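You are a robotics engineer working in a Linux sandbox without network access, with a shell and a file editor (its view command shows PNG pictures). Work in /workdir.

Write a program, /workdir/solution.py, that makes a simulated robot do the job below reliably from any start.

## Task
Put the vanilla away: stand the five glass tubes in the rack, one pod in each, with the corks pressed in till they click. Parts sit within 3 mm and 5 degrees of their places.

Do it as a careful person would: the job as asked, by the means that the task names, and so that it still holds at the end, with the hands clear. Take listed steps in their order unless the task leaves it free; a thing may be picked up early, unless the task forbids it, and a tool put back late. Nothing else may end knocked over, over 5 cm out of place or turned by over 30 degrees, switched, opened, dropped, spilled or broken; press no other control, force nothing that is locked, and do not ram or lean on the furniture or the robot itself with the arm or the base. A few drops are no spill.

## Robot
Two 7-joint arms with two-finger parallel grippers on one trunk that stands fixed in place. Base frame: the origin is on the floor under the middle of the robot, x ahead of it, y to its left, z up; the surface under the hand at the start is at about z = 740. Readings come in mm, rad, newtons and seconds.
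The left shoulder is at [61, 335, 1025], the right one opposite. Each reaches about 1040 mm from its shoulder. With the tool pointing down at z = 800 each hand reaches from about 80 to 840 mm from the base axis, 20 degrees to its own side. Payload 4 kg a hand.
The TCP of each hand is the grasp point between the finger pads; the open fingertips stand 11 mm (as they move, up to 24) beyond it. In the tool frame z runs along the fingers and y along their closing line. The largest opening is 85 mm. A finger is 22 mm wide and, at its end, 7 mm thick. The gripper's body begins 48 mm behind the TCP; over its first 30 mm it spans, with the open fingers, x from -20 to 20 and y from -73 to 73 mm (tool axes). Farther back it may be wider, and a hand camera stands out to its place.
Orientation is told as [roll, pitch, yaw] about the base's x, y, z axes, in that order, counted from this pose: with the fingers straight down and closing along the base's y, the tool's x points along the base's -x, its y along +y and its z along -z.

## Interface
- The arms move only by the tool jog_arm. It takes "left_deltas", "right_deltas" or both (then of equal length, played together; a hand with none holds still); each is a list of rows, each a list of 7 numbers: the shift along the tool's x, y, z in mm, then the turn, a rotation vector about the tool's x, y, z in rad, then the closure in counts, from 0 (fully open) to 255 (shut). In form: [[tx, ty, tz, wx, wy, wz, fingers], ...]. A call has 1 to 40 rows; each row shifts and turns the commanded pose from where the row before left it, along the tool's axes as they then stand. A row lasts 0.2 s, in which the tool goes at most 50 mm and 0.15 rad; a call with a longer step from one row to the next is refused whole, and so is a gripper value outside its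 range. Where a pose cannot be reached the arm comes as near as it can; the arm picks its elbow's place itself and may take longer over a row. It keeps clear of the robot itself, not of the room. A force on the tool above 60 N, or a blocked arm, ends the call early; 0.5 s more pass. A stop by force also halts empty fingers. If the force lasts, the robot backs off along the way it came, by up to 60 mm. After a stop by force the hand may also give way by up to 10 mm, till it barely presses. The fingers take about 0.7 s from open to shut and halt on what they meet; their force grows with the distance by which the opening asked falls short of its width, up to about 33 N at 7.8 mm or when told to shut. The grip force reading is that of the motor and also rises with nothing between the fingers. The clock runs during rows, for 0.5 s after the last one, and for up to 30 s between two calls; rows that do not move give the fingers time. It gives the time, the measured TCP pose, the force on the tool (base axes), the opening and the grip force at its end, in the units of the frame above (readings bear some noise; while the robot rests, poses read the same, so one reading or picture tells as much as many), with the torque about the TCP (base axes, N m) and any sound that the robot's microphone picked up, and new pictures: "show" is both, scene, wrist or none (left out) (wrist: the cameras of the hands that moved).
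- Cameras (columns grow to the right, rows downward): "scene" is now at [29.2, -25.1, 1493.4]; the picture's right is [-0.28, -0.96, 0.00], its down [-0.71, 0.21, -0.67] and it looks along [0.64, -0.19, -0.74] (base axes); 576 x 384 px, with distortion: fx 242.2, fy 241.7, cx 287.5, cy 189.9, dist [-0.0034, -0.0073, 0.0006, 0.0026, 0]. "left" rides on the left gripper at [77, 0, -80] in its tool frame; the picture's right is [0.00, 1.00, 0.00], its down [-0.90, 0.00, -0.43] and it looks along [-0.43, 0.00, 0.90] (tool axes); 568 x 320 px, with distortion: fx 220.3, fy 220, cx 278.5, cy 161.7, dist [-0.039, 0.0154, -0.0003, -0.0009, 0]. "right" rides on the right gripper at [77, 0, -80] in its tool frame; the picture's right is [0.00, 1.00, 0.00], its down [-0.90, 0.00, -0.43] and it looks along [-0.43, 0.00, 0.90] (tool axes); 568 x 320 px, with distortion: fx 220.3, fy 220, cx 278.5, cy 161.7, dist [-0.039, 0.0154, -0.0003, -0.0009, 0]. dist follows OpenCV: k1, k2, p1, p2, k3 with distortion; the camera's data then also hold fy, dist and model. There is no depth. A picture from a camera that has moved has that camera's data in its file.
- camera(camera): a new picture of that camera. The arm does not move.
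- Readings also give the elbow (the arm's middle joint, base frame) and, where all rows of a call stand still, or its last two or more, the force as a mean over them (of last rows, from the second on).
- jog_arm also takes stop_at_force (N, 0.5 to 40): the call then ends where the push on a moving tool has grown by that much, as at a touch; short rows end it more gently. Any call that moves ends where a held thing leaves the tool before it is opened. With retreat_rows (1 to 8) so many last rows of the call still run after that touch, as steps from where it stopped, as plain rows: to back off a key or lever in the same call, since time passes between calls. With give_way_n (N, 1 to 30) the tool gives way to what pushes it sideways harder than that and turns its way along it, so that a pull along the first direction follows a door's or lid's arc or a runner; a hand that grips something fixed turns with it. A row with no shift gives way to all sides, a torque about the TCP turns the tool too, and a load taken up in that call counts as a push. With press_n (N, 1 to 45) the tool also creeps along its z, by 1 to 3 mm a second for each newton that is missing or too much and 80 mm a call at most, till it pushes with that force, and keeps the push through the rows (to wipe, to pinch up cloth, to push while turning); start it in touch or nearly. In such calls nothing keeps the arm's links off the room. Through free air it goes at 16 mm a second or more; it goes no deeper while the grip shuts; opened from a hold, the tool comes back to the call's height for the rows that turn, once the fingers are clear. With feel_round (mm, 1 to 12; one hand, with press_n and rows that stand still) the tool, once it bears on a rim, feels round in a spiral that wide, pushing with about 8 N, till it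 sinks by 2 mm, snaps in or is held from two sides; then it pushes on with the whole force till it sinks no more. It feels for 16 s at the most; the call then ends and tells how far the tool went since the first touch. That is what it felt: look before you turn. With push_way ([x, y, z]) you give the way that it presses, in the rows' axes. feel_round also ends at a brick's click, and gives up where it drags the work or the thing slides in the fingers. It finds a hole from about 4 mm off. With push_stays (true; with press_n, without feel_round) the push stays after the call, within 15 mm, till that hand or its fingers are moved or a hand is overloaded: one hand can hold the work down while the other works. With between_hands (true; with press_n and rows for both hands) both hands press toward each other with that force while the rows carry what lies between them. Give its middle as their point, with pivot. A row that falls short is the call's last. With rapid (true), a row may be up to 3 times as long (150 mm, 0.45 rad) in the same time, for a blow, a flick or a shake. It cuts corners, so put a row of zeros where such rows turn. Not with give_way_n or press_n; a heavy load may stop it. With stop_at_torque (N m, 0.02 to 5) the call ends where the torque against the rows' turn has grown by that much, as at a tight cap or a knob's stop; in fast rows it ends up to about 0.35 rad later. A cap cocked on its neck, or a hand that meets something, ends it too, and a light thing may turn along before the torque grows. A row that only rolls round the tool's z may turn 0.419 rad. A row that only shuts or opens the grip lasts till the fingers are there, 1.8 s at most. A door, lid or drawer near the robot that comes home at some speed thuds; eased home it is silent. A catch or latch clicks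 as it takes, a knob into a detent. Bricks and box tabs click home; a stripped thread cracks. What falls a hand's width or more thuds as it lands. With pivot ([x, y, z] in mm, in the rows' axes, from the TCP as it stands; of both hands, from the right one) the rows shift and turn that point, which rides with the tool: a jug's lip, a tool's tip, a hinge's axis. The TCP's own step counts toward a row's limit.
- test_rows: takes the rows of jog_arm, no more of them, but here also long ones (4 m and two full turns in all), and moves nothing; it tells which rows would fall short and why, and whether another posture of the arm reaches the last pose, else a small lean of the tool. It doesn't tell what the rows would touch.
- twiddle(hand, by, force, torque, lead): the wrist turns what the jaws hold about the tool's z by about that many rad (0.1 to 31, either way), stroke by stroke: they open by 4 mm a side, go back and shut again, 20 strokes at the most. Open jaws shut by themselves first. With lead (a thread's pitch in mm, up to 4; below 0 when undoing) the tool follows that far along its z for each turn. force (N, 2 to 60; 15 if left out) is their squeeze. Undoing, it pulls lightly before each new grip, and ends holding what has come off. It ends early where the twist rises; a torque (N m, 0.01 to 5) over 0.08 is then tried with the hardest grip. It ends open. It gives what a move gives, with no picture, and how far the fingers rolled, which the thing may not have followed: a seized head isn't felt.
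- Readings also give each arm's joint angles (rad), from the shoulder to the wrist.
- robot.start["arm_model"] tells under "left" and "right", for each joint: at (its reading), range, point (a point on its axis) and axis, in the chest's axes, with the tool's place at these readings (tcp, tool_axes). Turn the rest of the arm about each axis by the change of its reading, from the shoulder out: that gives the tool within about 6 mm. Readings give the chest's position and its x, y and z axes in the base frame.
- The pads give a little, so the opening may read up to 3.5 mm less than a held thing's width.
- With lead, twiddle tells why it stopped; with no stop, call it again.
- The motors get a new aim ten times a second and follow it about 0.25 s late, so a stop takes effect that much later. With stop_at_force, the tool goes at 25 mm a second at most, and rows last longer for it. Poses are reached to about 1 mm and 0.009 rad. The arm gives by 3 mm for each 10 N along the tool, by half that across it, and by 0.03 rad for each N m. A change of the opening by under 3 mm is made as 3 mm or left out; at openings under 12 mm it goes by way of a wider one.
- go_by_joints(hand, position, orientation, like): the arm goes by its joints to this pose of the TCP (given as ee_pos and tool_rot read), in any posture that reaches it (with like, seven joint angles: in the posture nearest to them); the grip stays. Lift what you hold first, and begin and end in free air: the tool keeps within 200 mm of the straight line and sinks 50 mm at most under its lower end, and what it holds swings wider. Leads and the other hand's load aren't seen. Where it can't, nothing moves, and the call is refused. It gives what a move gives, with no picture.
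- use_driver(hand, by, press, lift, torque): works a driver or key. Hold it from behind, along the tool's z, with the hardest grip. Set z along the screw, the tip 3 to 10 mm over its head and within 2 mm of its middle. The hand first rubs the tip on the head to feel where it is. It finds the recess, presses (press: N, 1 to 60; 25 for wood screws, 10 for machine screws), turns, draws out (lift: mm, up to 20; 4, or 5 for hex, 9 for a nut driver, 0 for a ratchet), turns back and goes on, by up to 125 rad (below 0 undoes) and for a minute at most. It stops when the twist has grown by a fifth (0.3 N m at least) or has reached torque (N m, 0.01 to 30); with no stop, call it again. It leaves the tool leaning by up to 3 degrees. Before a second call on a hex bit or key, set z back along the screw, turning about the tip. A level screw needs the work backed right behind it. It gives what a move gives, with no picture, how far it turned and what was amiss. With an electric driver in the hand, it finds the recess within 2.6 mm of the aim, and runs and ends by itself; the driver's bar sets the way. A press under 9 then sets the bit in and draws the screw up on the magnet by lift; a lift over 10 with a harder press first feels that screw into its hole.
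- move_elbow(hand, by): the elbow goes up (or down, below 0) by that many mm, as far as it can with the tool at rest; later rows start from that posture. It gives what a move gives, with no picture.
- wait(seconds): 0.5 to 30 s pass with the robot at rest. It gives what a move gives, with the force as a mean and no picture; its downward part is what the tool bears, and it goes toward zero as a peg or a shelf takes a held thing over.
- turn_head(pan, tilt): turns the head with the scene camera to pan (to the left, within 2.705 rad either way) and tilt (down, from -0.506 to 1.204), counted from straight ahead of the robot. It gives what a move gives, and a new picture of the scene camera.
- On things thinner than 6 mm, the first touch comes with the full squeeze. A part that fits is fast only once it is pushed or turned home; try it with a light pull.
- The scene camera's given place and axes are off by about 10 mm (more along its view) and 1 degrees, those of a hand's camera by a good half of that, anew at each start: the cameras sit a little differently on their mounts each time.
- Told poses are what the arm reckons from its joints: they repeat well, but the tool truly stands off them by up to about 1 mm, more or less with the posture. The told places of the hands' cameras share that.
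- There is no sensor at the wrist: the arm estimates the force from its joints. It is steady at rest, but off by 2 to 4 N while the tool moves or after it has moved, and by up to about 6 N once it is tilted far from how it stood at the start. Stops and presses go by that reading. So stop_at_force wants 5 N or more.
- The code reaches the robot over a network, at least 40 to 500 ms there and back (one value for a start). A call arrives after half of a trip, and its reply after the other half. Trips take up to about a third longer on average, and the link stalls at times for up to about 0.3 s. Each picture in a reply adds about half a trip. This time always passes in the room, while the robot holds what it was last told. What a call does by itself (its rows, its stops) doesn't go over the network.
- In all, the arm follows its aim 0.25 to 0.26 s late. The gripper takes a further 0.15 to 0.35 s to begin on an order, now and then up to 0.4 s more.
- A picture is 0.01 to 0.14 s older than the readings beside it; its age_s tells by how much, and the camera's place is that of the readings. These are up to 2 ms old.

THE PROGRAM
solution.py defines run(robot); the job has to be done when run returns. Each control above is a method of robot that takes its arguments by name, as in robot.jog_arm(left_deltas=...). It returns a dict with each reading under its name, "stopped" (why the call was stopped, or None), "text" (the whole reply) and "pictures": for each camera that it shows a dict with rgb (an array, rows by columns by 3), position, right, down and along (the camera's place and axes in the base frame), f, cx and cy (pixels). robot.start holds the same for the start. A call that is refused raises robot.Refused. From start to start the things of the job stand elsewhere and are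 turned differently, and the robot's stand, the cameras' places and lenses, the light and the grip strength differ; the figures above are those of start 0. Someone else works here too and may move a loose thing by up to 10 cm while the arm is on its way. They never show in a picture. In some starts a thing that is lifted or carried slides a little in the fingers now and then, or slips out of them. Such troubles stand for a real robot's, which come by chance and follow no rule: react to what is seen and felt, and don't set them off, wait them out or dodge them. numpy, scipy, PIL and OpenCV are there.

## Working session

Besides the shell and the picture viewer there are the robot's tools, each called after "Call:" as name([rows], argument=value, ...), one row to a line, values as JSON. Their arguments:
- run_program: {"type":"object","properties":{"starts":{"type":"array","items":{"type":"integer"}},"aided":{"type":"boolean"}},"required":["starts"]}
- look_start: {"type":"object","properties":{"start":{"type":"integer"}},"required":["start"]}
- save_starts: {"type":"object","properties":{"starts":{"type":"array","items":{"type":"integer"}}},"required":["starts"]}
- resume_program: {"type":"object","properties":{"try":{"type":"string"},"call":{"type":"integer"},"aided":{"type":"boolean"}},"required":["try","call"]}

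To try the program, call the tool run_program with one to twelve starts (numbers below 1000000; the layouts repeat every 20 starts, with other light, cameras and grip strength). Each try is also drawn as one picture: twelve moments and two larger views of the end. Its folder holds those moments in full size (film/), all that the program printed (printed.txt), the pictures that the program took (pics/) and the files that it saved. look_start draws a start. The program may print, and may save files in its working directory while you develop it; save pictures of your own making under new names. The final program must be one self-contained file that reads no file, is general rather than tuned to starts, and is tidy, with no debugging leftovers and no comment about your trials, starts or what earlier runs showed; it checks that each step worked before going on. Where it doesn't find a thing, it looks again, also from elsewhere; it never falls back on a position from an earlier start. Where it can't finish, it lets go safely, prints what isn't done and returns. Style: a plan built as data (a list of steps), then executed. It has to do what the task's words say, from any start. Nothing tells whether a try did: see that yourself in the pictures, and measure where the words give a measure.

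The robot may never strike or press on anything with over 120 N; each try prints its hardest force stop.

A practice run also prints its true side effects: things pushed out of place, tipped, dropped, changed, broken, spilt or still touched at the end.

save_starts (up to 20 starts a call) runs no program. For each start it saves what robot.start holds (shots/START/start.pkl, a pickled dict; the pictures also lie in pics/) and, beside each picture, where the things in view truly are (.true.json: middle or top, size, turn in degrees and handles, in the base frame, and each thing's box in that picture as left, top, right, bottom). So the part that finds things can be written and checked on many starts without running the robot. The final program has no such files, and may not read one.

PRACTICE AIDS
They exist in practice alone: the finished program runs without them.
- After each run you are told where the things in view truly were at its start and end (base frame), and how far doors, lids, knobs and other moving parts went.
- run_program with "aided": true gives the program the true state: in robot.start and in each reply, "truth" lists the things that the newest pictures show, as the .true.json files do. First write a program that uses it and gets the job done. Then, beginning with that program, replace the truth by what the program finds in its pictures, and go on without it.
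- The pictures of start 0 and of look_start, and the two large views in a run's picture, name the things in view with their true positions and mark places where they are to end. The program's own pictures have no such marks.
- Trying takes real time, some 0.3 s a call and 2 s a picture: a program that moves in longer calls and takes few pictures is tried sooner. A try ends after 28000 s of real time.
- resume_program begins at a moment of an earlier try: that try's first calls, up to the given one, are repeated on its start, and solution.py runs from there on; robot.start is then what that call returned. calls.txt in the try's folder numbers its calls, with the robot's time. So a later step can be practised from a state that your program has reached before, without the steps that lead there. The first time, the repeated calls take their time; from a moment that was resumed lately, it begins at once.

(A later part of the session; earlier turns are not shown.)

```bash
cd /workdir && cat src/a_geometry.py src/b_things.py src/c_arm.py
```

```text
"""Stand five glass tubes in the rack, put a vanilla pod in each, and press the corks in till they click.

The hands' cameras are first calibrated on the rack and on the finger pads. Things are then found by fitting their
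outlines to the pictures' edges. Each part is looked at again from near before it is taken, and in the fingers before
it is lowered, by feel, into its place. Lengths are in mm, angles in degrees unless they are joints' or a row's.
"""
import math
import warnings
from contextlib import suppress
from dataclasses import dataclass, replace
from functools import cached_property, lru_cache
from itertools import product

import cv2
import numpy as np
from scipy.spatial import KDTree
from scipy.spatial.transform import Rotation

X, Y, UP = np.eye(3)
SIDES = ("left", "right")


class Setback(Exception):
    """A step did not work out; it may be tried again."""


class Hindered(Setback):
    """An arm does not get to a pose; another pose may do as well."""


class Lost(Setback):
    """Something is not where it was thought to be, so the table has to be surveyed again."""


# ---------------------------------------------------------------- geometry

def unit(v):
    v = np.asarray(v, float)
    return v / np.maximum(np.linalg.norm(v, axis=-1, keepdims=True), 1e-9)


def dist(a, b):
    return float(np.linalg.norm(np.subtract(a, b)))


def heading(deg):
    return np.array([math.cos(math.radians(deg)), math.sin(math.radians(deg)), 0.0])


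def azimuth(v):
    return math.degrees(math.atan2(v[1], v[0]))


def angle(a, b):
    return math.degrees(math.acos(np.clip(unit(a) @ unit(b), -1, 1)))


def spin(vector):
    """The rotation matrix of a rotation vector."""
    return cv2.Rodrigues(np.asarray(vector, float))[0]


def spin_of(matrix):
    return Rotation.from_matrix(matrix).as_rotvec()


def apart(A, B):
    """The angle in degrees between two orientations."""
    return math.degrees(np.linalg.norm(spin_of(A.T @ B)))


def turn(axis, deg):
    return spin(unit(axis) * math.radians(deg))


def at_height(p, z):
    return np.array([p[0], p[1], z], float)


def tool_axes(az, tilt=0.0, roll=0.0):
    """Fingers leaning `tilt` from straight down toward `az`; at no roll the camera is on that side."""
    t, h = math.radians(tilt), heading(az)
    z, x = h * math.sin(t) - UP * math.cos(t), h * math.cos(t) + UP * math.sin(t)
    return np.column_stack([x, np.cross(z, x), z]) @ turn(UP, roll)


# ---------------------------------------------------------------- the things (mm)

TABLE, BOARD = 740.0, 750.0
HOLE_PITCH, RACK_TOP, MOUTH = 48.0, 88.0, 178.0
HALF_LENGTH = {"tube": 80.0, "pod": 67.0, "cork": 13.5}
RADIUS = {"tube": 11.7, "pod": 4.0, "cork": 13.3}
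BOW = {"tube": 0.0, "pod": 3.4, "cork": 0.0}
FLATNESS = {"tube": 1.0, "pod": 0.6, "cork": 1.0}

# A part's outline as (place along the axis, radius), and the rings round it that show as edges.
PROFILE = {"tube": ((-80, 8.5), (-76, 11.9), (0, 12.0), (80, 12.2)),
           "pod": ((-67, 1.2), (-60, 2.2), (-50, 3.5), (-30, 4.3), (30, 4.3), (50, 3.5), (60, 2.2), (67, 1.2)),
           "cork": ((-13.5, 8.3), (-10, 9.3), (-2.5, 9.6), (-2.4, 13.3), (11, 13.3), (13.5, 12.1))}
RINGS = {"tube": ((-80, 8.5), (34, 12.4), (48.6, 12.4), (80, 12.0)),
         "pod": ((-67, 1.2), (67, 1.2)),
         "cork": ((-13.5, 8.3), (-2.4, 13.3), (13.5, 12.1))}

# A fixture's boxes as (middle, half size); its x points away from the robot. The first ones show as edges.
BOXES = {"rack": (((0, 0, 83.5), (22, 135, 4.5)), ((0, 0, 9), (45, 135, 9)), ((0, 0, 21), (22, 135, 3)),
                  ((0, 129, 48.5), (22, 6, 30.5)), ((0, -129, 48.5), (22, 6, 30.5))),
         "table": (((0, 0, -50), (350, 600, 50)),),
         "tray": (((0, 0, 5), (104, 137, 5)),),
         "board": (((0, 0, 5), (129, 130, 5)), ((85, 0, 16), (4, 118, 6)), ((-3, 0, 16), (4, 118, 6))),
         "card": (((0, 0, 1), (0, 212, 0)), ((90, 0, 30), (90, 220, 30)), ((110, 0, 90), (70, 220, 30)),
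                  ((130, 0, 190), (50, 220, 70)))}
EDGED_BOXES = {"rack": 2, "table": 1, "tray": 1, "board": 3, "card": 1}


def solid_gap(excess):
    return np.linalg.norm(np.maximum(excess, 0), axis=-1) + np.minimum(excess.max(axis=-1), 0)


def line_edge(a, b, pitch):
    """Points along a straight edge, each with its tangent."""
    n = max(1, round(dist(a, b) / pitch))
    points = a + np.outer((np.arange(n) + 0.5) / n, np.subtract(b, a))
    return np.stack([points, np.tile(unit(np.subtract(b, a)), (n, 1))], 1)


def ring_edge(centre, radius, u, v, n):
    a = np.arange(n)[:, None] * 2 * math.pi / n
    return np.stack([centre + radius * (np.cos(a) * u + np.sin(a) * v), np.cos(a) * v - np.sin(a) * u], 1)


@lru_cache(maxsize=None)
def fixture_edges(kind):
    edges = []
    for middle, half in BOXES[kind][:EDGED_BOXES[kind]]:
        for axis, signs in product(range(3), product((1, -1), repeat=2)):
            ends = [middle + np.insert(signs, axis, end) * np.array(half, float) for end in (-1, 1)]
            edges += [line_edge(*ends, 6.0)] if half[axis] else []
    if kind == "rack":
        edges += [ring_edge([0, k * HOLE_PITCH, RACK_TOP], 14.5, *np.eye(3)[:2], 20) for k in range(-2, 3)]
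    return np.vstack(edges)


@dataclass(eq=False)
class Fixture:
    """The rack, tray, board or card; `centre` is the middle of its foot, `normal` the azimuth of its x."""
    kind: str
    centre: np.ndarray
    normal: float

    def axes(self):
        return turn(UP, self.normal)

    def hole(self, k, height=RACK_TOP):
        """A point on the axis of the rack's hole k, counted from the right."""
        return self.centre + self.axes() @ [0, (k - 2) * HOLE_PITCH, height]

    def shifted(self, x):
        return Fixture(self.kind, self.centre + x[:3], self.normal + x[5])

    def toward(self, other, share):
        return self.shifted(share * np.r_[other.centre - self.centre, 0, 0, other.normal - self.normal])

    def gap(self, points):
        local = (points - self.centre) @ self.axes()
        return np.min([solid_gap(np.abs(local - middle) - half) for middle, half in BOXES[self.kind]], 0)

    def edges(self, eye):
        return fixture_edges(self.kind) @ self.axes().T + [self.centre, np.zeros(3)]

    def face(self):
        """The height of the edges that mark it out from above."""
        middle, half = BOXES[self.kind][0]
        return self.centre[2] + middle[2] + half[2]


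@dataclass(eq=False)
class Part:
    """A tube, pod or cork. `axis` points to the end that belongs on top, `side` is where a pod's ends bend to."""
    kind: str
    centre: np.ndarray
    axis: np.ndarray
    side: np.ndarray

    @classmethod
    def resting(cls, kind, centre, az=0.0, tilt=0.0):
        return cls(kind, np.array(centre, float), turn(heading(az + 90), tilt) @ UP, heading(az + 90))

    def along(self, s):
        bow = BOW[self.kind] * (np.square(s) / HALF_LENGTH[self.kind] ** 2 - 0.1)
        return self.centre + np.multiply.outer(s, self.axis) + np.multiply.outer(bow, self.side)

    @property
    def az(self):
        return azimuth(self.side) - 90

    @property
    def lying(self):
        return abs(self.axis[2]) < 0.8

    @property
    def foot(self):
        return self.along(-HALF_LENGTH[self.kind])

    @property
    def top(self):
        return self.along(HALF_LENGTH[self.kind])

    def from_tool(self, p, R):
        return Part(self.kind, p + R @ self.centre, R @ self.axis, R @ self.side)

    def to_tool(self, p, R):
        return self.from_tool(-R.T @ p, R.T)

    def shifted(self, x):
        """Moved by x[:3] mm and turned about its middle by x[3:] degrees."""
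        R = spin(np.radians(x[3:]))
        return Part(self.kind, self.centre + x[:3], R @ self.axis, R @ self.side)

    def pivoted(self, s, R):
        """Turned by R about the place s on its axis."""
        pivot = self.along(s)
        return self.from_tool(pivot - R @ pivot, R)

    def section(self):
        """The half axes of its cross-section at radius 1."""
        return np.array([self.side, np.cross(self.axis, self.side) * FLATNESS[self.kind]])

    def gap(self, points):
        s = (points - self.centre) @ self.axis
        across = np.linalg.norm((points - self.along(s)) @ np.linalg.pinv(self.section()), axis=-1)
        return solid_gap(np.stack([across - np.interp(s, *zip(*PROFILE[self.kind])),
                                   np.abs(s) - HALF_LENGTH[self.kind]], -1))

    def cloud(self):
        half, ring = HALF_LENGTH[self.kind], ring_edge(0, RADIUS[self.kind], *self.section(), 4)[:, 0]
        return (self.along(np.linspace(-half, half, 9))[:, None] + ring).reshape(-1, 3)

    def edges(self, eye):
        """Its two flanks as seen from the eye, and its rings."""
        half, (places, radii) = HALF_LENGTH[self.kind], zip(*PROFILE[self.kind])
        section = self.section()
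        u, v = section @ (eye - self.centre) / [1, FLATNESS[self.kind] ** 2]
        facing, spread = math.atan2(v, u), math.acos(RADIUS[self.kind] / max(math.hypot(u, v), 15.0))
        s = np.linspace(1.5 - half, half - 2.5, 9 if half < 20 else 28)[:, None] + [0, 0.01]
        edges = []
        for a in (facing + spread, facing - spread):
            pair = self.along(s) + np.interp(s, places, radii)[..., None] * ([math.cos(a), math.sin(a)] @ section)
            edges.append(np.stack([pair[:, 0], unit(pair[:, 1] - pair[:, 0])], 1))
        for place, radius in RINGS[self.kind]:
            edges.append(ring_edge(self.along(place), radius, *section, max(8, 4 * math.ceil(radius / 2))))
        return np.vstack(edges)

    def face(self):
        """The height of the edges that mark it out from above."""
        return self.centre[2] + HALF_LENGTH[self.kind] * (abs(self.axis[2]) > 0.9)


@dataclass(eq=False)
class Limb:
    """A rod with round ends that stands for a piece of an arm."""
    start: np.ndarray
    end: np.ndarray
    radius: float

    def gap(self, points):
        span = self.end - self.start
        s = np.clip((points - self.start) @ span / (span @ span), 0, 1)
        return np.linalg.norm(points - self.start - s[..., None] * span, axis=-1) - self.radius


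# ---------------------------------------------------------------- the arms

TOOL_AT_REST = np.diag([-1.0, 1.0, -1.0])
MIRROR = {"left": np.eye(3), "right": np.diag([1.0, -1.0, 1.0])}
OUTWARD = {"left": 1, "right": -1}
SHOULDER = np.array([60.0, 330.0, 1025.0])
UPPER_ARM, FOREARM, HAND = 421.0, 314.0, 310.0
REACH = (275.0, 722.0)
JOINT_LIMITS = np.array([2.9, 2.1, 2.9, 2.45, 2.7, 1.92, 2.8])
FULL_OPENING, FINGERTIP, PINCH = 85.0, 23.5, 14.0
TOUCH, PUSH = 7.0, 9.0


def arm_frames(side, q):
    """TCP, tool axes, elbow and wrist for these joint angles."""
    y = np.array([0.0, 1.0, 0.0])
    R = spin(-q[0] * UP) @ spin(q[1] * y) @ spin(q[2] * UP)
    elbow = SHOULDER + UPPER_ARM * R[:, 2]
    R = R @ spin(q[3] * y)
    wrist = elbow + FOREARM * R[:, 2]
    R = R @ spin(q[4] * UP) @ spin(q[5] * y) @ spin((q[6] + math.pi) * UP)
    M = MIRROR[side]
    return M @ (wrist + HAND * R[:, 2]), M @ R @ M, M @ elbow, M @ wrist


def posture(side, p, R):
    """Comfortable joint angles for a pose, with the elbow up and out; None if there are none."""
    def twist(a, b, about):
        return math.atan2(np.cross(a, b) @ about, a @ b)

    M = MIRROR[side]
    p, R = M @ p, M @ R @ M
    z = R[:, 2]
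    wrist = p - z * HAND
    span, line = dist(wrist, SHOULDER), unit(wrist - SHOULDER)
    if not REACH[0] - 1 <= span <= REACH[1] + 1:
        return None
    along = (UPPER_ARM ** 2 - FOREARM ** 2 + span ** 2) / (2 * span)
    up = unit(UP - line * line[2]) * math.sqrt(UPPER_ARM ** 2 - along ** 2)
    for swivel in (30, 45, 15, 60):
        elbow = SHOULDER + line * along + turn(line, -swivel) @ up
        upper, fore = unit(elbow - SHOULDER), unit(wrist - elbow)
        hinge2, hinge4 = unit(np.cross(UP, upper)), unit(np.cross(upper, fore))
        options = []
        for bend in (1, -1):
            hinge6 = bend * unit(np.cross(fore, z))
            q = np.array([-math.atan2(upper[1], upper[0]), math.acos(upper[2]), twist(hinge2, hinge4, upper),
                          math.acos(upper @ fore), twist(hinge4, hinge6, fore),
                          bend * math.radians(angle(fore, z)), twist(hinge6, -R[:, 1], z)])
            if np.all(np.abs(q) < JOINT_LIMITS):
                options.append(q)
        if options:
            return min(options, key=lambda q: 2 * q[4] ** 2 + q[6] ** 2)
    return None


def within_reach(side, p, R):
    """The place p, moved level toward or away from the shoulder as far as the arm's reach asks."""
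    offset = p - R[:, 2] * HAND - MIRROR[side] @ SHOULDER
    level = np.linalg.norm(offset[:2])
    limits = np.sqrt(np.maximum(np.square(REACH) - offset[2] ** 2, 0))
    return p + at_height(offset, 0) * (np.clip(level, *limits) / level - 1)


def shift_joints(side, q, p):
    """Joint angles like q that put the TCP at p; only shoulder and elbow change."""
    q = q.copy()
    for _ in range(15):
        here = arm_frames(side, q)[0]
        if dist(here, p) < 1:
            break
        J = np.column_stack([arm_frames(side, q + 1e-3 * step)[0] - here for step in np.eye(7)[:4]]) * 1e3
        q[:4] += np.clip(np.linalg.solve(J.T @ J + 2000 * np.eye(4), J.T @ (p - here)), -0.2, 0.2)
    return q


def straight(start, end, step):
    """Poses along a straight move, without the first."""
    (p0, R0), (p1, R1) = start, end
    w = spin_of(R0.T @ R1)
    n = max(1, math.ceil(max(dist(p0, p1) / step, np.linalg.norm(w) / 0.13)))
    return [(p0 + (p1 - p0) * i / n, R0 @ spin(w * i / n)) for i in range(1, n + 1)]


def evenly(side, corners):
    """Rows of even length through a list of poses, without the first, bent where the arm's reach asks for it."""
    fine = [pose for leg in zip(corners, corners[1:]) for pose in straight(*leg, 25.0)]
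    corners = corners[:1] + [(within_reach(side, p, R), R) for p, R in fine]
    legs = list(zip(corners, corners[1:]))
    cost = np.cumsum([0] + [max(dist(a[0], b[0]) / 45, np.linalg.norm(spin_of(a[1].T @ b[1])) / 0.13, 1e-6)
                            for a, b in legs])
    poses = []
    for s in np.linspace(0, cost[-1], math.ceil(cost[-1]) + 1)[1:]:
        i = min(int(np.searchsorted(cost, s)), len(legs)) - 1
        ((p0, R0), (p1, R1)), t = legs[i], (s - cost[i]) / (cost[i + 1] - cost[i])
        poses.append((p0 + (p1 - p0) * t, R0 @ spin(spin_of(R0.T @ R1) * t)))
    return poses


@lru_cache(maxsize=None)
def hand_cloud(opening):
    """Points on the surface of a hand with its camera, in the tool frame."""
    def block(x, y, z, pitch=11.0):
        grids = [np.linspace(a, b, 1 + math.ceil(abs(b - a) / pitch)) for a, b in (x, y, z)]
        points = np.stack(np.meshgrid(*grids), -1).reshape(-1, 3)
        return points[((points == points.min(0)) | (points == points.max(0))).any(1)]

    w = opening / 2
    link = np.linspace([0, w + 31, -25], [0, 62 + w / 6, -72], 6)
    finger = np.vstack([block((-11, 11), (w, w + 7), (12, FINGERTIP)), block((-11, 11), (w, w + 11), (-15, 12)),
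                        block((-14, 14), (w, w + 31), (-35, -20), 14), link + [8, 0, 0], link - [8, 0, 0]])
    wrist = [heading(a) * (38 if z > -140 else 46) + UP * z for a in range(0, 360, 24) for z in range(-310, -90, 21)]
    return np.vstack([finger, finger * [1, -1, 1], block((-20, 20), (-42, 42), (-100, -48), 16), wrist,
                      block((62, 100), (-18, 18), (-122, -86), 14), block((45, 87), (-48, 48), (-178, -148), 16),
                      block((-57, -35), (-20, 20), (-127, -86), 14)])


def clearances(poses, cloud, obstacles):
    """For each pose, the least gap between a cloud of points that rides with it and the obstacles."""
    points = np.array([p + cloud @ R.T for p, R in poses]).reshape(-1, len(cloud), 3)
    return np.min([np.full(len(poses), math.inf)] + [thing.gap(points).min(-1) for thing in obstacles], 0)


def clearance(poses, cloud, obstacles):
    return clearances(poses, cloud, obstacles).min(initial=math.inf)


class Arm:
    """One arm. It keeps track of the commanded pose, which the rows of jog_arm build on."""

    def __init__(self, robot, side):
        self.robot, self.side, self.reply = robot, side, robot.start
        self.aim, self.opening = self.pose(), FULL_OPENING
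        self.held, self.mount, self.heard = None, np.zeros(6), ""

    def read(self, name):
        return np.array(self.reply[f"{self.side}_{name}"], float)

    def pose(self):
        return self.read("ee_pos"), Rotation.from_euler("xyz", self.read("tool_rot")).as_matrix() @ TOOL_AT_REST

    def is_at(self, p, R, mm, degrees):
        return dist(self.pose()[0], p) < mm and apart(self.pose()[1], R) < degrees

    def cloud(self, opening=None):
        if self.held is None:
            return hand_cloud(round(self.opening if opening is None else opening))
        return np.vstack([hand_cloud(round(2 * RADIUS[self.held.kind])), self.held.cloud()])

    def limbs(self):
        p, R = self.pose()
        wrist = p - R[:, 2] * HAND
        spread = R[:, 1] * max(28.0, float(self.read("width")) / 2)
        limbs = [Limb(self.read("elbow"), wrist, 52), Limb(wrist, p - R[:, 2] * 110, 48),
                 Limb(p + R @ [-35, 0, -105], p + R @ [78, 0, -105], 30),
                 Limb(p + R @ [65, -28, -163], p + R @ [65, 28, -163], 28),
                 Limb(p - R[:, 2] * 60 + spread, p - R[:, 2] * 60 - spread, 40),
                 Limb(p - R[:, 2] * 60, p + R[:, 2] * 5, 24)]
        return limbs + ([self.held.from_tool(p, R)] if self.held else [])

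    def take_reply(self, reply, aim=None):
        """Note where a move to `aim`, or one that found its own way, has left the arm. Tells if it ended at a touch."""
        self.reply, stopped = reply, reply["stopped"] or ""
        self.heard += str(reply.get("heard") or "")
        touched = aim is not None and "row's line" in stopped
        if touched:
            way = unit(aim[0] - self.aim[0])
            self.aim = self.aim[0] + way * (way @ (self.pose()[0] - self.aim[0])), aim[1]
        else:
            self.aim = aim if aim is not None and not stopped and self.is_at(*aim, 3, 1.5) else self.pose()
        if self.held and self.read("width") < RADIUS[self.held.kind] / 2:
            kind, self.held = self.held.kind, None
            raise Lost(f"the {kind} slipped out of the {self.side} hand")
        if stopped and aim is not None and not touched:
            raise Lost(stopped)
        return touched

    def jog(self, steps, **options):
        closure = round(255 * (1 - self.opening / FULL_OPENING))
        return self.robot.jog_arm(**{f"{self.side}_deltas": [[*step, closure] for step in steps]}, **options)

    def follow(self, poses, rows=40, **options):
        """Go through the poses, so many a call, till the arm falls short, winds up or meets a touch it looks for."""
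        while poses:
            poses = straight(self.aim, poses[0], 48.0) + poses[1:]
            chunk, poses = poses[:rows], poses[rows:]
            steps = [np.r_[R0.T @ (p1 - p0), spin_of(R0.T @ R1)].tolist()
                     for (p0, R0), (p1, R1) in zip([self.aim, *chunk], chunk)]
            touched = self.take_reply(self.jog(steps, **options), chunk[-1])
            if touched or not self.is_at(*chunk[-1], 12, 5) or self.is_wound_up():
                break

    def by_joints(self, p, R, q):
        """Take the posture q at this pose, or a little higher if the robot finds no way there."""
        with warnings.catch_warnings():
            warnings.simplefilter("ignore")  # a level tool has no unique roll and yaw
            angles = Rotation.from_matrix(R @ TOOL_AT_REST).as_euler("xyz").tolist()
        for place in (p + UP * z for z in (0, 7, 14, 21, 28)):
            with suppress(self.robot.Refused):
                reply = self.robot.go_by_joints(hand=self.side, position=place.tolist(), orientation=angles,
                                                like=q.tolist())
                self.take_reply(reply, (place, R))
                break

    def shift(self, offset):
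        self.follow(straight(self.aim, (self.aim[0] + offset, self.aim[1]), 30.0))

    def steer(self, p, R):
        """Go to a pose nearby, and make up for what the arm misses it by."""
        for _ in range(4):
            self.follow(straight(self.aim, (p, R), 20.0) + [(p, R)])
            if self.is_at(p, R, 0.8, 0.6) or not self.is_at(p, R, 12, 5):
                break
            self.aim = self.pose()
        if not self.is_at(p, R, 2.5, 2):
            raise Setback(f"the {self.side} arm does not reach its pose")

    def feel_down(self, drop, step=8.0):
        """Go down till a touch, by `drop` at the most. Tells how much of that was left."""
        bottom = self.pose()[0][2] - drop
        self.follow(straight(self.aim, (self.aim[0] - UP * drop, self.aim[1]), step), stop_at_force=TOUCH)
        return self.pose()[0][2] - bottom

    def push_down(self, rows, **options):
        """Push down lightly for so many rows. Tells how far the hand sank."""
        p, R = self.pose()
        self.take_reply(self.jog([[0] * 6] * rows, press_n=PUSH, push_way=(R.T @ -UP).tolist(), **options))
        return p[2] - self.pose()[0][2]

    def grip(self, opening):
        self.opening = opening
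        self.follow([self.aim])
        return float(self.read("width"))

    def look(self):
        self.follow([self.aim])
        picture = self.robot.camera(camera=self.side)["pictures"][self.side]
        return View(picture, self.side, self.pose(), float(self.read("width")), self.mount)

    def swing(self, p, R, q):
        """Stages (place, axes, joint angles) by which the joints turn evenly to q while the TCP goes straight to p."""
        p0, q0 = self.aim[0], self.read("joint angles")
        shares = np.linspace(0, 1, 1 + math.ceil(np.abs(q - q0).max() / 0.6))[1:-1]
        stages = [shift_joints(self.side, q0 + (q - q0) * t, p0 + (p - p0) * t) for t in shares]
        return [(*arm_frames(self.side, stage)[:2], stage) for stage in stages] + [(p, R, q)]

    def is_wound_up(self):
        """Whether the elbow is low, or the forearm so twisted that more of it would bring the elbow down."""
        joints = self.read("joint angles")
        return joints[1] > 1.5 or abs(joints[4]) > 2.2

    def is_awkward(self, p, R, droop):
        """Whether the arm has missed this pose, or holds it with the elbow far from a comfortable place."""
        joints, q = self.read("joint angles"), posture(self.side, p, R)
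        return not (self.is_at(p, R, 12, 5) and 0 < joints[1] < q[1] + droop and abs(joints[2] - q[2]) < 2 * droop)

    def sweep(self, p, R, height):
        """A way to the pose that rises to `height`, crosses while the wrist's joints turn evenly, and sinks."""
        (p0, R0), side = self.aim, self.side
        start = (within_reach(side, at_height(p0, max(p0[2], height)), R0), R0)
        end = (within_reach(side, at_height(p, max(p[2], height)), R), R)
        q0, q1 = shift_joints(side, self.read("joint angles"), start[0]), posture(side, *end)
        if q1 is None:
            return None
        corners = [start]
        if apart(R0, R) > 40 or np.abs(q1 - q0)[4:].max() > 1.5:
            w0, w1 = (spin_of(arm_frames(side, q)[1].T @ axes) for q, axes in ((q0, R0), (q1, R)))
            for t in np.linspace(0, 1, 9)[1:-1]:
                place = start[0] + (end[0] - start[0]) * t
                axes = arm_frames(side, shift_joints(side, q0 + (q1 - q0) * t, place))[1]
                corners.append((place, axes @ spin(w0 + (w1 - w0) * t)))
        rise = evenly(side, [self.aim, start]) if dist(p0, start[0]) > 1 else []
        sink = evenly(side, [end, (p, R)]) if dist(p, end[0]) > 1 else []
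        return rise, evenly(side, [*corners, end]), sink
```

```bash
cd /workdir && cat src/d_view.py src/e_find.py
```

```text
# ---------------------------------------------------------------- pictures and edges

OPPONENT = np.array([[1, 1, 1], [4, -4, 0], [0, 4, -4]], np.float32) / 3
CAMERA_PLACE = np.array([77.0, 0.0, -80.3])
CAMERA_AXES = np.array([[0, 1, 0], [-0.9025, 0, -0.4307], [-0.4307, 0, 0.9025]]).T


def faint(brightness):
    """The slope in grey levels per pixel at which an edge counts half."""
    return 1.2 + 0.02 * brightness


def edginess(colour):
    """Each pixel's edge direction as a vector at twice the angle, of length 0 (flat) to 1 (clear edge)."""
    gx, gy = (cv2.Sobel(colour, cv2.CV_32F, *order, scale=1 / 8) for order in ((1, 0), (0, 1)))
    xx, xy, yy = (cv2.GaussianBlur(np.einsum("ijk,ijk->ij", a, b), (0, 0), 0.6)
                  for a, b in ((gx, gx), (gx, gy), (gy, gy)))
    slope = np.sqrt(xx + yy) + 1e-3
    crest = np.maximum(slope - cv2.GaussianBlur(slope, (0, 0), 2.0), 0)
    strength = crest / (crest + 0.25 * faint(colour[..., 0]) + 0.05 * slope)
    return np.dstack([xx - yy, 2 * xy]) * (strength / slope ** 2)[..., None]


def doubled(normals):
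    return np.stack([normals[..., 0] ** 2 - normals[..., 1] ** 2, 2 * normals[..., 0] * normals[..., 1]], -1)


def lookup(image, pixels):
    """The image's values at any array of pixels."""
    flat = pixels.reshape(-1, 2).astype(np.float32)
    rows = np.resize(flat, (len(flat) // 256 + 1, 256, 2))
    values = cv2.remap(image, rows, None, cv2.INTER_LINEAR)
    return values.reshape(-1, *image.shape[2:])[:len(flat)].reshape(*pixels.shape[:-1], *image.shape[2:])


class View:
    """A hand camera's picture, freed of distortion, with the tool's pose and opening at the time."""

    def __init__(self, picture, side, pose, opening, mount):
        self.K = np.array([[picture["f"], 0, picture["cx"]], [0, picture["fy"], picture["cy"]], [0, 0, 1]])
        self.size = picture["rgb"].shape[1::-1]
        maps = cv2.initUndistortRectifyMap(self.K, np.array(picture["dist"]), None, self.K, self.size, cv2.CV_32FC1)
        self.rgb = cv2.remap(picture["rgb"], *maps, cv2.INTER_CUBIC).astype(np.float32)
        self.colour = cv2.GaussianBlur(self.rgb @ OPPONENT.T, (0, 0), 0.7)
        self.sharp = edginess(self.colour)
        self.soft = cv2.GaussianBlur(self.sharp, (0, 0), 1.0)
        self.side, self.pose, self.opening = side, pose, opening
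        self.remount(mount)

    def remount(self, mount):
        """Set the camera off its nominal place by a shift (mm) and a turn (degrees) in its own axes."""
        p, R = self.pose
        self.eye = p + R @ (CAMERA_PLACE + CAMERA_AXES @ mount[:3])
        self.axes = R @ CAMERA_AXES @ spin(np.radians(mount[3:]))
        self.__dict__.pop("free", None)

    def project(self, points):
        local = (points - self.eye) @ (self.axes @ self.K.T)
        return local[..., :2] / np.maximum(local[..., 2:], 1.0)

    def trace(self, edges):
        """Pixels and unit normals of edge points."""
        pixels = self.project(edges[..., 0, :])
        way = unit(self.project(edges[..., 0, :] + 0.1 * edges[..., 1, :]) - pixels)
        return pixels, way[..., ::-1] * [1, -1]

    @cached_property
    def free(self):
        """1 where the picture shows the room, 0 at its border and on the hand's own fingers."""
        mask = np.zeros(self.size[::-1], np.float32)
        mask[4:-4, 4:-4] = 1
        (p, R), w = self.pose, self.opening / 2
        tip = FINGERTIP + 1 - 12 * (self.opening / FULL_OPENING) ** 3
        pad = list(product((-12, 12), (w, w + 8), (tip, tip - 40)))
        knuckle = list(product((-15, 15), (w + 3, w + 18), (tip - 22, tip - 60)))
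        link = list(product((-15, 15), (w + 3, w + 33), (tip - 46,))) + list(product((-19, 19), (8, 75), (-70,)))
        for corners, sign in product((pad, knuckle, link), (1, -1)):
            pixels = self.project(p + np.multiply(corners, [1, sign, 1]) @ R.T)
            cv2.fillConvexPoly(mask, cv2.convexHull(np.round(pixels).astype(np.int32)), 0)
        return mask

    @cached_property
    def tint(self):
        """The colours as logarithms against the table's, which is the brightest large patch of a warm colour."""
        logs = np.log(np.maximum(self.rgb, 0) + 6)
        warm = logs[(logs[..., 0] - logs[..., 2] > 0.25) & (self.free > 0)]
        return logs - (np.median(warm[warm.sum(1) >= np.median(warm.sum(1))], 0) if len(warm) else logs.mean((0, 1)))

    def sees(self, points, solids=()):
        """Which points lie in the picture with neither the fingers nor the solids in front of them."""
        seen = lookup(self.free, self.project(points)) > 0.5
        steps = np.r_[0.002, 0.005, np.linspace(0.1, 0.97, 40) ** 2]
        rays = points[seen, None] + (self.eye - points[seen])[:, None] * steps[:, None]
        for solid in solids:
            clear = solid.gap(rays).min(-1) > -0.2
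            seen[seen], rays = clear, rays[clear]
        return seen

    def support(self, edges):
        """How well the picture bears out each edge point, from -1 to 1."""
        pixels, normals = self.trace(edges)
        return (lookup(self.sharp, pixels) * doubled(normals)).sum(-1)

    def nearest_edges(self, pixels, normals, reach):
        """For each point, the offset along its normal to the likeliest edge, and a weight for it."""
        offsets = np.arange(-math.ceil(2 * reach) - 1, math.ceil(2 * reach) + 1.1, 0.5)
        line = pixels[:, None] + offsets[:, None] * normals[:, None]
        aside = normals[:, None, ::-1] * [1, -1]
        profile = sum(lookup(self.colour, line + s * aside) for s in (-1.5, 0, 1.5)) / 3
        slope = np.linalg.norm(np.gradient(profile, 0.5, axis=1), axis=-1)
        before, here, after = slope[:, :-2], slope[:, 1:-1], slope[:, 2:]
        peak = (here > before) & (here >= after)
        place = offsets[1:-1] + 0.25 * (after - before) / np.maximum(2 * here - before - after, 1e-6) * peak
        weight = peak * here ** 2 / (here ** 2 + (2 * faint(profile[:, 1:-1, 0])) ** 2)
        weight *= np.exp(-0.5 * (place / reach) ** 2)
        best = np.arange(len(pixels)), weight.argmax(1)
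        return place[best], weight[best]


def align(views, edges_for, spread, reaches=(2, 2, 1.2, 1.2, 0.8, 0.8)):
    """The parameters for which the edges, one array for each view, lie best on the pictures' edges.

    They start at zero and are held near it according to `spread`.
    """
    def traced(x):
        return [view.trace(edges) for view, edges in zip(views, edges_for(x))]

    x, stiffness = np.zeros(len(spread)), np.diag(1 / np.square(spread, dtype=float))
    for reach in reaches:
        nudged = [np.vstack([pixels for pixels, _ in traced(x + 0.01 * step)]) for step in np.eye(len(x))]
        now = traced(x)
        pixels, normals = (np.vstack(part) for part in zip(*now))
        offset, weight = np.hstack([view.nearest_edges(*trace, reach) for view, trace in zip(views, now)])
        J = np.column_stack([((moved - pixels) * normals).sum(1) / 0.01 for moved in nudged])
        base = weight
        for _ in range(4):
            step = np.linalg.solve(J.T * weight @ J + stiffness, J.T * weight @ offset - stiffness @ x)
            weight = base / (1 + ((J @ step - offset) / (0.6 * reach)) ** 2)
        x = x + step
    edges_for(x)
    return x


# ---------------------------------------------------------------- finding things

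MAP_CORNER, MAP_CELLS, MAP_PITCH = np.array([280.0, -760.0]), (360, 760), 2.0
MARKS = {"tube": ((38, 41, 44, 47), (-7, -3, 0, 3, 7)), "pod": (tuple(range(-56, 57, 4)), (0,)),
         "cork": ((-6, 0, 6), (-7, 0, 7))}


def steepness(eye, points):
    """How much a look from the eye counts for these points: most from straight above and from near."""
    offset = eye - points
    distance = np.linalg.norm(offset, axis=-1)
    return np.maximum(offset[..., 2] / distance - 0.5, 0) ** 2 * 1200 / distance


def map_cells(z):
    x, y = np.meshgrid(*(MAP_CORNER[i] + MAP_PITCH * np.arange(MAP_CELLS[i]) for i in range(2)))
    return np.dstack([x, y, np.full_like(x, z)]).astype(np.float32)


def top_map(views, z):
    """The views laid together at height z: their edges, and their colours as logarithms against the table's."""
    cells, total, weights = map_cells(z), 0.0, 0.002
    for view in views:
        pixels = view.project(cells).astype(np.float32)
        colour, tint, free = (cv2.remap(image, pixels, None, cv2.INTER_LINEAR)
                              for image in (view.colour, view.tint, view.free))
        weight = (cv2.erode(free, np.ones((3, 3))) * steepness(view.eye, cells))[..., None].astype(np.float32)
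        total, weights = total + weight * np.dstack([edginess(colour), tint]), weights + weight
    return np.split(cv2.GaussianBlur(total / weights, (0, 0), 0.6), [2], axis=-1)


def likeness(kind, tint):
    """From 0 to 1, how much each cell looks like a tube's label, a pod, a cork, or the middle of the tray or board."""
    light, redness, blueness = tint.mean(-1), tint[..., 0] - tint[..., 1], tint[..., 2] - tint[..., 1]
    if kind in ("tray", "board"):
        cue = -light / 0.4 if kind == "tray" else (blueness - redness) / 0.5
        return np.clip(cv2.blur(cue, (81, 101)), 0.3, 1) ** 2
    if kind == "pod":
        return np.clip(cv2.morphologyEx(light, cv2.MORPH_BLACKHAT, np.ones((15, 15))) / 0.5, 0, 1)
    if kind == "tube":
        return np.clip(cv2.morphologyEx(tint[..., 2], cv2.MORPH_TOPHAT, np.ones((17, 17))) / 0.9, 0, 1)
    wooden = np.clip(2 - np.hypot(redness - 0.03, blueness / 2) / 0.08, 0, 1) * np.clip(4 * light + 3, 0, 1)
    rosy = tint[..., 0] + 2 * redness
    nearby = cv2.GaussianBlur(wooden * rosy, (0, 0), 25) / (cv2.GaussianBlur(wooden, (0, 0), 25) + 1e-3)
    disc = cv2.getStructuringElement(cv2.MORPH_ELLIPSE, (17, 17))
    standing_out = cv2.morphologyEx(nearby + wooden * (rosy - nearby), cv2.MORPH_TOPHAT, disc)
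    return wooden * np.clip(standing_out / 0.15, 0, 1)


def correlate(field, offsets, values):
    """For each cell, the mean product of the values and the field at these offsets from it."""
    cells = np.round(offsets[:, :2] / MAP_PITCH).astype(int)
    half = np.abs(cells).max(0)
    pattern = np.zeros((*(2 * half[::-1] + 1), field.shape[2]), np.float32)
    np.add.at(pattern, tuple((cells + half).T[::-1]), values / len(cells))
    return sum(cv2.filter2D(field[..., c], -1, pattern[..., c], borderType=cv2.BORDER_CONSTANT)
               for c in range(field.shape[2]))


def proposals(views, shapes, count, spacing, allowed=1.0):
    """The places where one of the shapes, each given at the origin, matches the views best, with their matches."""
    kind = shapes[0].kind
    maps = {z: top_map(views, z) for z in {round(shape.face()) for shape in shapes}}
    looks = {z: likeness(kind, tint)[..., None] for z, (_, tint) in maps.items() if kind in MARKS}
    best, which = np.zeros(MAP_CELLS[::-1]), np.zeros(MAP_CELLS[::-1], int)
    for i, shape in enumerate(shapes):
        z, edges = round(shape.face()), shape.edges(shape.centre + UP * 1e4)
        edges = edges[(np.abs(edges[:, 0, 2] - z) < 7) & (np.abs(edges[:, 1, 2]) < 0.8)]
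        match = allowed * correlate(maps[z][0], edges[:, 0], -doubled(unit(edges[:, 1, :2])))
        if looks:
            places, aside = MARKS[kind]
            marks = shape.along(np.array(places))[:, None] + np.outer(aside, shape.side)
            match *= correlate(looks[z], marks.reshape(-1, 3), np.ones((1, 1)))
        which[match > best], best = i, np.maximum(best, match)
    found = []
    for _ in range(count):
        row, column = np.unravel_index(best.argmax(), best.shape)
        place = MAP_CORNER + MAP_PITCH * np.array([column, row])
        found.append((float(best[row, column]), shapes[which[row, column]].shifted(np.r_[place, 0, 0, 0, 0])))
        cv2.circle(best, (int(column), int(row)), round(spacing / MAP_PITCH), 0.0, -1)
    return found


def sightings(thing, views, solids=()):
    """The views that show enough of the thing, each with a mask of the edge points in sight."""
    masks = [view.sees(thing.edges(view.eye)[:, 0], [thing, *solids]) for view in views]
    return [(view, mask) for view, mask in zip(views, masks) if mask.sum() >= 14]


def supports(thing, sights):
    return np.hstack([[]] + [view.support(thing.edges(view.eye)[mask]) for view, mask in sights])


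def nudge(thing, sights, offsets):
    """The thing, moved by the offset that brings its edges nearest to those in the pictures."""
    total = np.zeros(len(offsets))
    for view, mask in sights:
        edges = thing.edges(view.eye)[mask]
        field = lookup(view.soft, view.project(edges[:, 0] + offsets[:, None]))
        total += ((field * doubled(view.trace(edges)[1])).sum(-1) - 0.06).sum(-1)
    return total.max(), thing.shifted(np.r_[offsets[total.argmax()], 0, 0, 0])


def grid(*axes):
    """Offsets for (direction, reach, step) along each of the axes."""
    offsets = np.zeros((1, 3))
    for way, reach, step in axes:
        offsets = (offsets[:, None] + np.outer(np.arange(-reach, reach + 0.01, step), way)).reshape(-1, 3)
    return offsets


def fit(thing, sights, spread, basis=np.eye(6)):
    """The thing, aligned with the pictures' edges by the shifts and turns in `basis`."""
    def edges_for(x):
        moved = thing.shifted(x @ basis)
        return [moved.edges(view.eye)[mask] for view, mask in sights]

    return thing.shifted(align([view for view, _ in sights], edges_for, spread) @ basis) if sights else thing


def best_fit(rivals, views, solids, offsets, spread, basis=np.eye(6), favour=lambda thing: 0.0):
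    """The rival that the views bear out best once it is aligned with them, and its mean support."""
    nudged = [nudge(rival, sightings(rival, views, solids), offsets) for rival in rivals]
    results = []
    for _, thing in sorted(nudged, key=lambda entry: -entry[0] - favour(entry[1]))[:4]:
        thing = fit(thing, sightings(thing, views, solids), spread, basis)
        support = supports(thing, sightings(thing, views, solids))
        results.append(((support - 0.1).sum() + favour(thing), thing, float(support.sum() / (len(support) + 3))))
    return max(results, key=lambda entry: entry[0])[1:]


def is_dark(pod, views):
    """Whether a supposed pod is a dark stripe in the views; the board's rails have much the same outline."""
    line = pod.along(np.linspace(-45, 45, 19))
    stripes = line + np.multiply.outer([0, 9, -9], pod.side)[:, None]
    light = [lookup(view.tint, view.project(stripes[:, view.sees(line)])).mean(-1) for view in views]
    middle, *flanks = np.hstack([np.zeros((3, 1)), *light])
    return np.median(middle) < -0.42 and np.median(np.maximum(*flanks) - middle) > 0.18


def darkness(view, place):
    """How dark the darkest narrow stripe is that runs up the clear glass of a tube from this place."""
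    across, stripes = unit(np.cross(UP, view.eye - place)), []
    for lean in np.linspace(-0.08, 0.08, 5):
        window = place + UP * 12 + grid((UP + lean * across, 20, 2), (across, 16, 1))
        light = cv2.blur(lookup(view.tint, view.project(window)).mean(-1).reshape(21, -1), (3, 3))
        stripes.append(np.percentile(cv2.morphologyEx(light, cv2.MORPH_BLACKHAT, np.ones((1, 13))), 40, 0)[9:-9])
    return float(np.max(stripes))


def pad_edges(view):
    """The edges of the wide open finger pads, where they stood for this view."""
    lines = (((-11, 42.5, 5), (-11, 42.5, -24)), ((11, 43.85, 5), (11, 43.85, -25)), ((11, 48.95, 6), (11, 48.95, -25)),
             ((11, 44.5, 6.75), (11, 48, 6.75)), ((11, 44.5, -27.45), (11, 48, -27.45)),
             ((-8, 42.5, 10.05), (8, 42.5, 10.05)))
    p, R = view.pose
    edges = np.vstack([line_edge(*np.multiply(line, [1, sign, 1]), 1.2) for line in lines for sign in (1, -1)])
    return edges @ R.T + [p, np.zeros(3)]


def rough_mount(views):
    """The shift of a camera for which the pads lie best on the edges that all its views have in common."""
    view, field = views[0], np.mean([view.soft for view in views], 0)
    edges, shifts = pad_edges(view)[::2], grid((X, 21, 0.75), (Y, 21, 0.75), (UP, 26, 2))
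    pixels = view.project(edges[:, 0] - (shifts @ view.axes.T)[:, None])
    match = (lookup(field, pixels) * doubled(view.trace(edges)[1])).sum((1, 2))
    return np.r_[shifts[match.argmax()], 0, 0, 0]


def calibrate(views, rack, mount):
    """One camera's mount and the rack's place for which the rack and the pads lie right in all the views.

    Starts from rough values of both, and also gives the mean support of the rack or the pads, whichever is worse.
    """
    masks = [view.sees(rack.edges(view.eye)[:, 0], [rack]) for view in views]
    pads = [pad_edges(view) for view in views]

    def moved(x):
        return rack.shifted([x[6], x[7], 0, 0, 0, x[8]])

    def edges_for(x):
        for view in views:
            view.remount(mount + x[:6])
        return [np.vstack([moved(x).edges(view.eye)[mask], pad]) for view, mask, pad in zip(views, masks, pads)]

    def support(x):
        values = [np.split(view.support(edges), [mask.sum()]) for view, edges, mask in zip(views, edges_for(x), masks)]
        return min(np.hstack(group).mean() for group in zip(*values))

    spread, reaches = [3, 3, 3, 1, 1, 1, 10, 10, 3], (8, 6, 5, 4, 3, 3, 2, 2, 1.2, 1.2, 0.8, 0.8)
    x = max((align(views, edges_for, spread, reaches[first:]) for first in (0, 3, 5)), key=support)
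    return mount + x[:6], moved(x), support(x)
```

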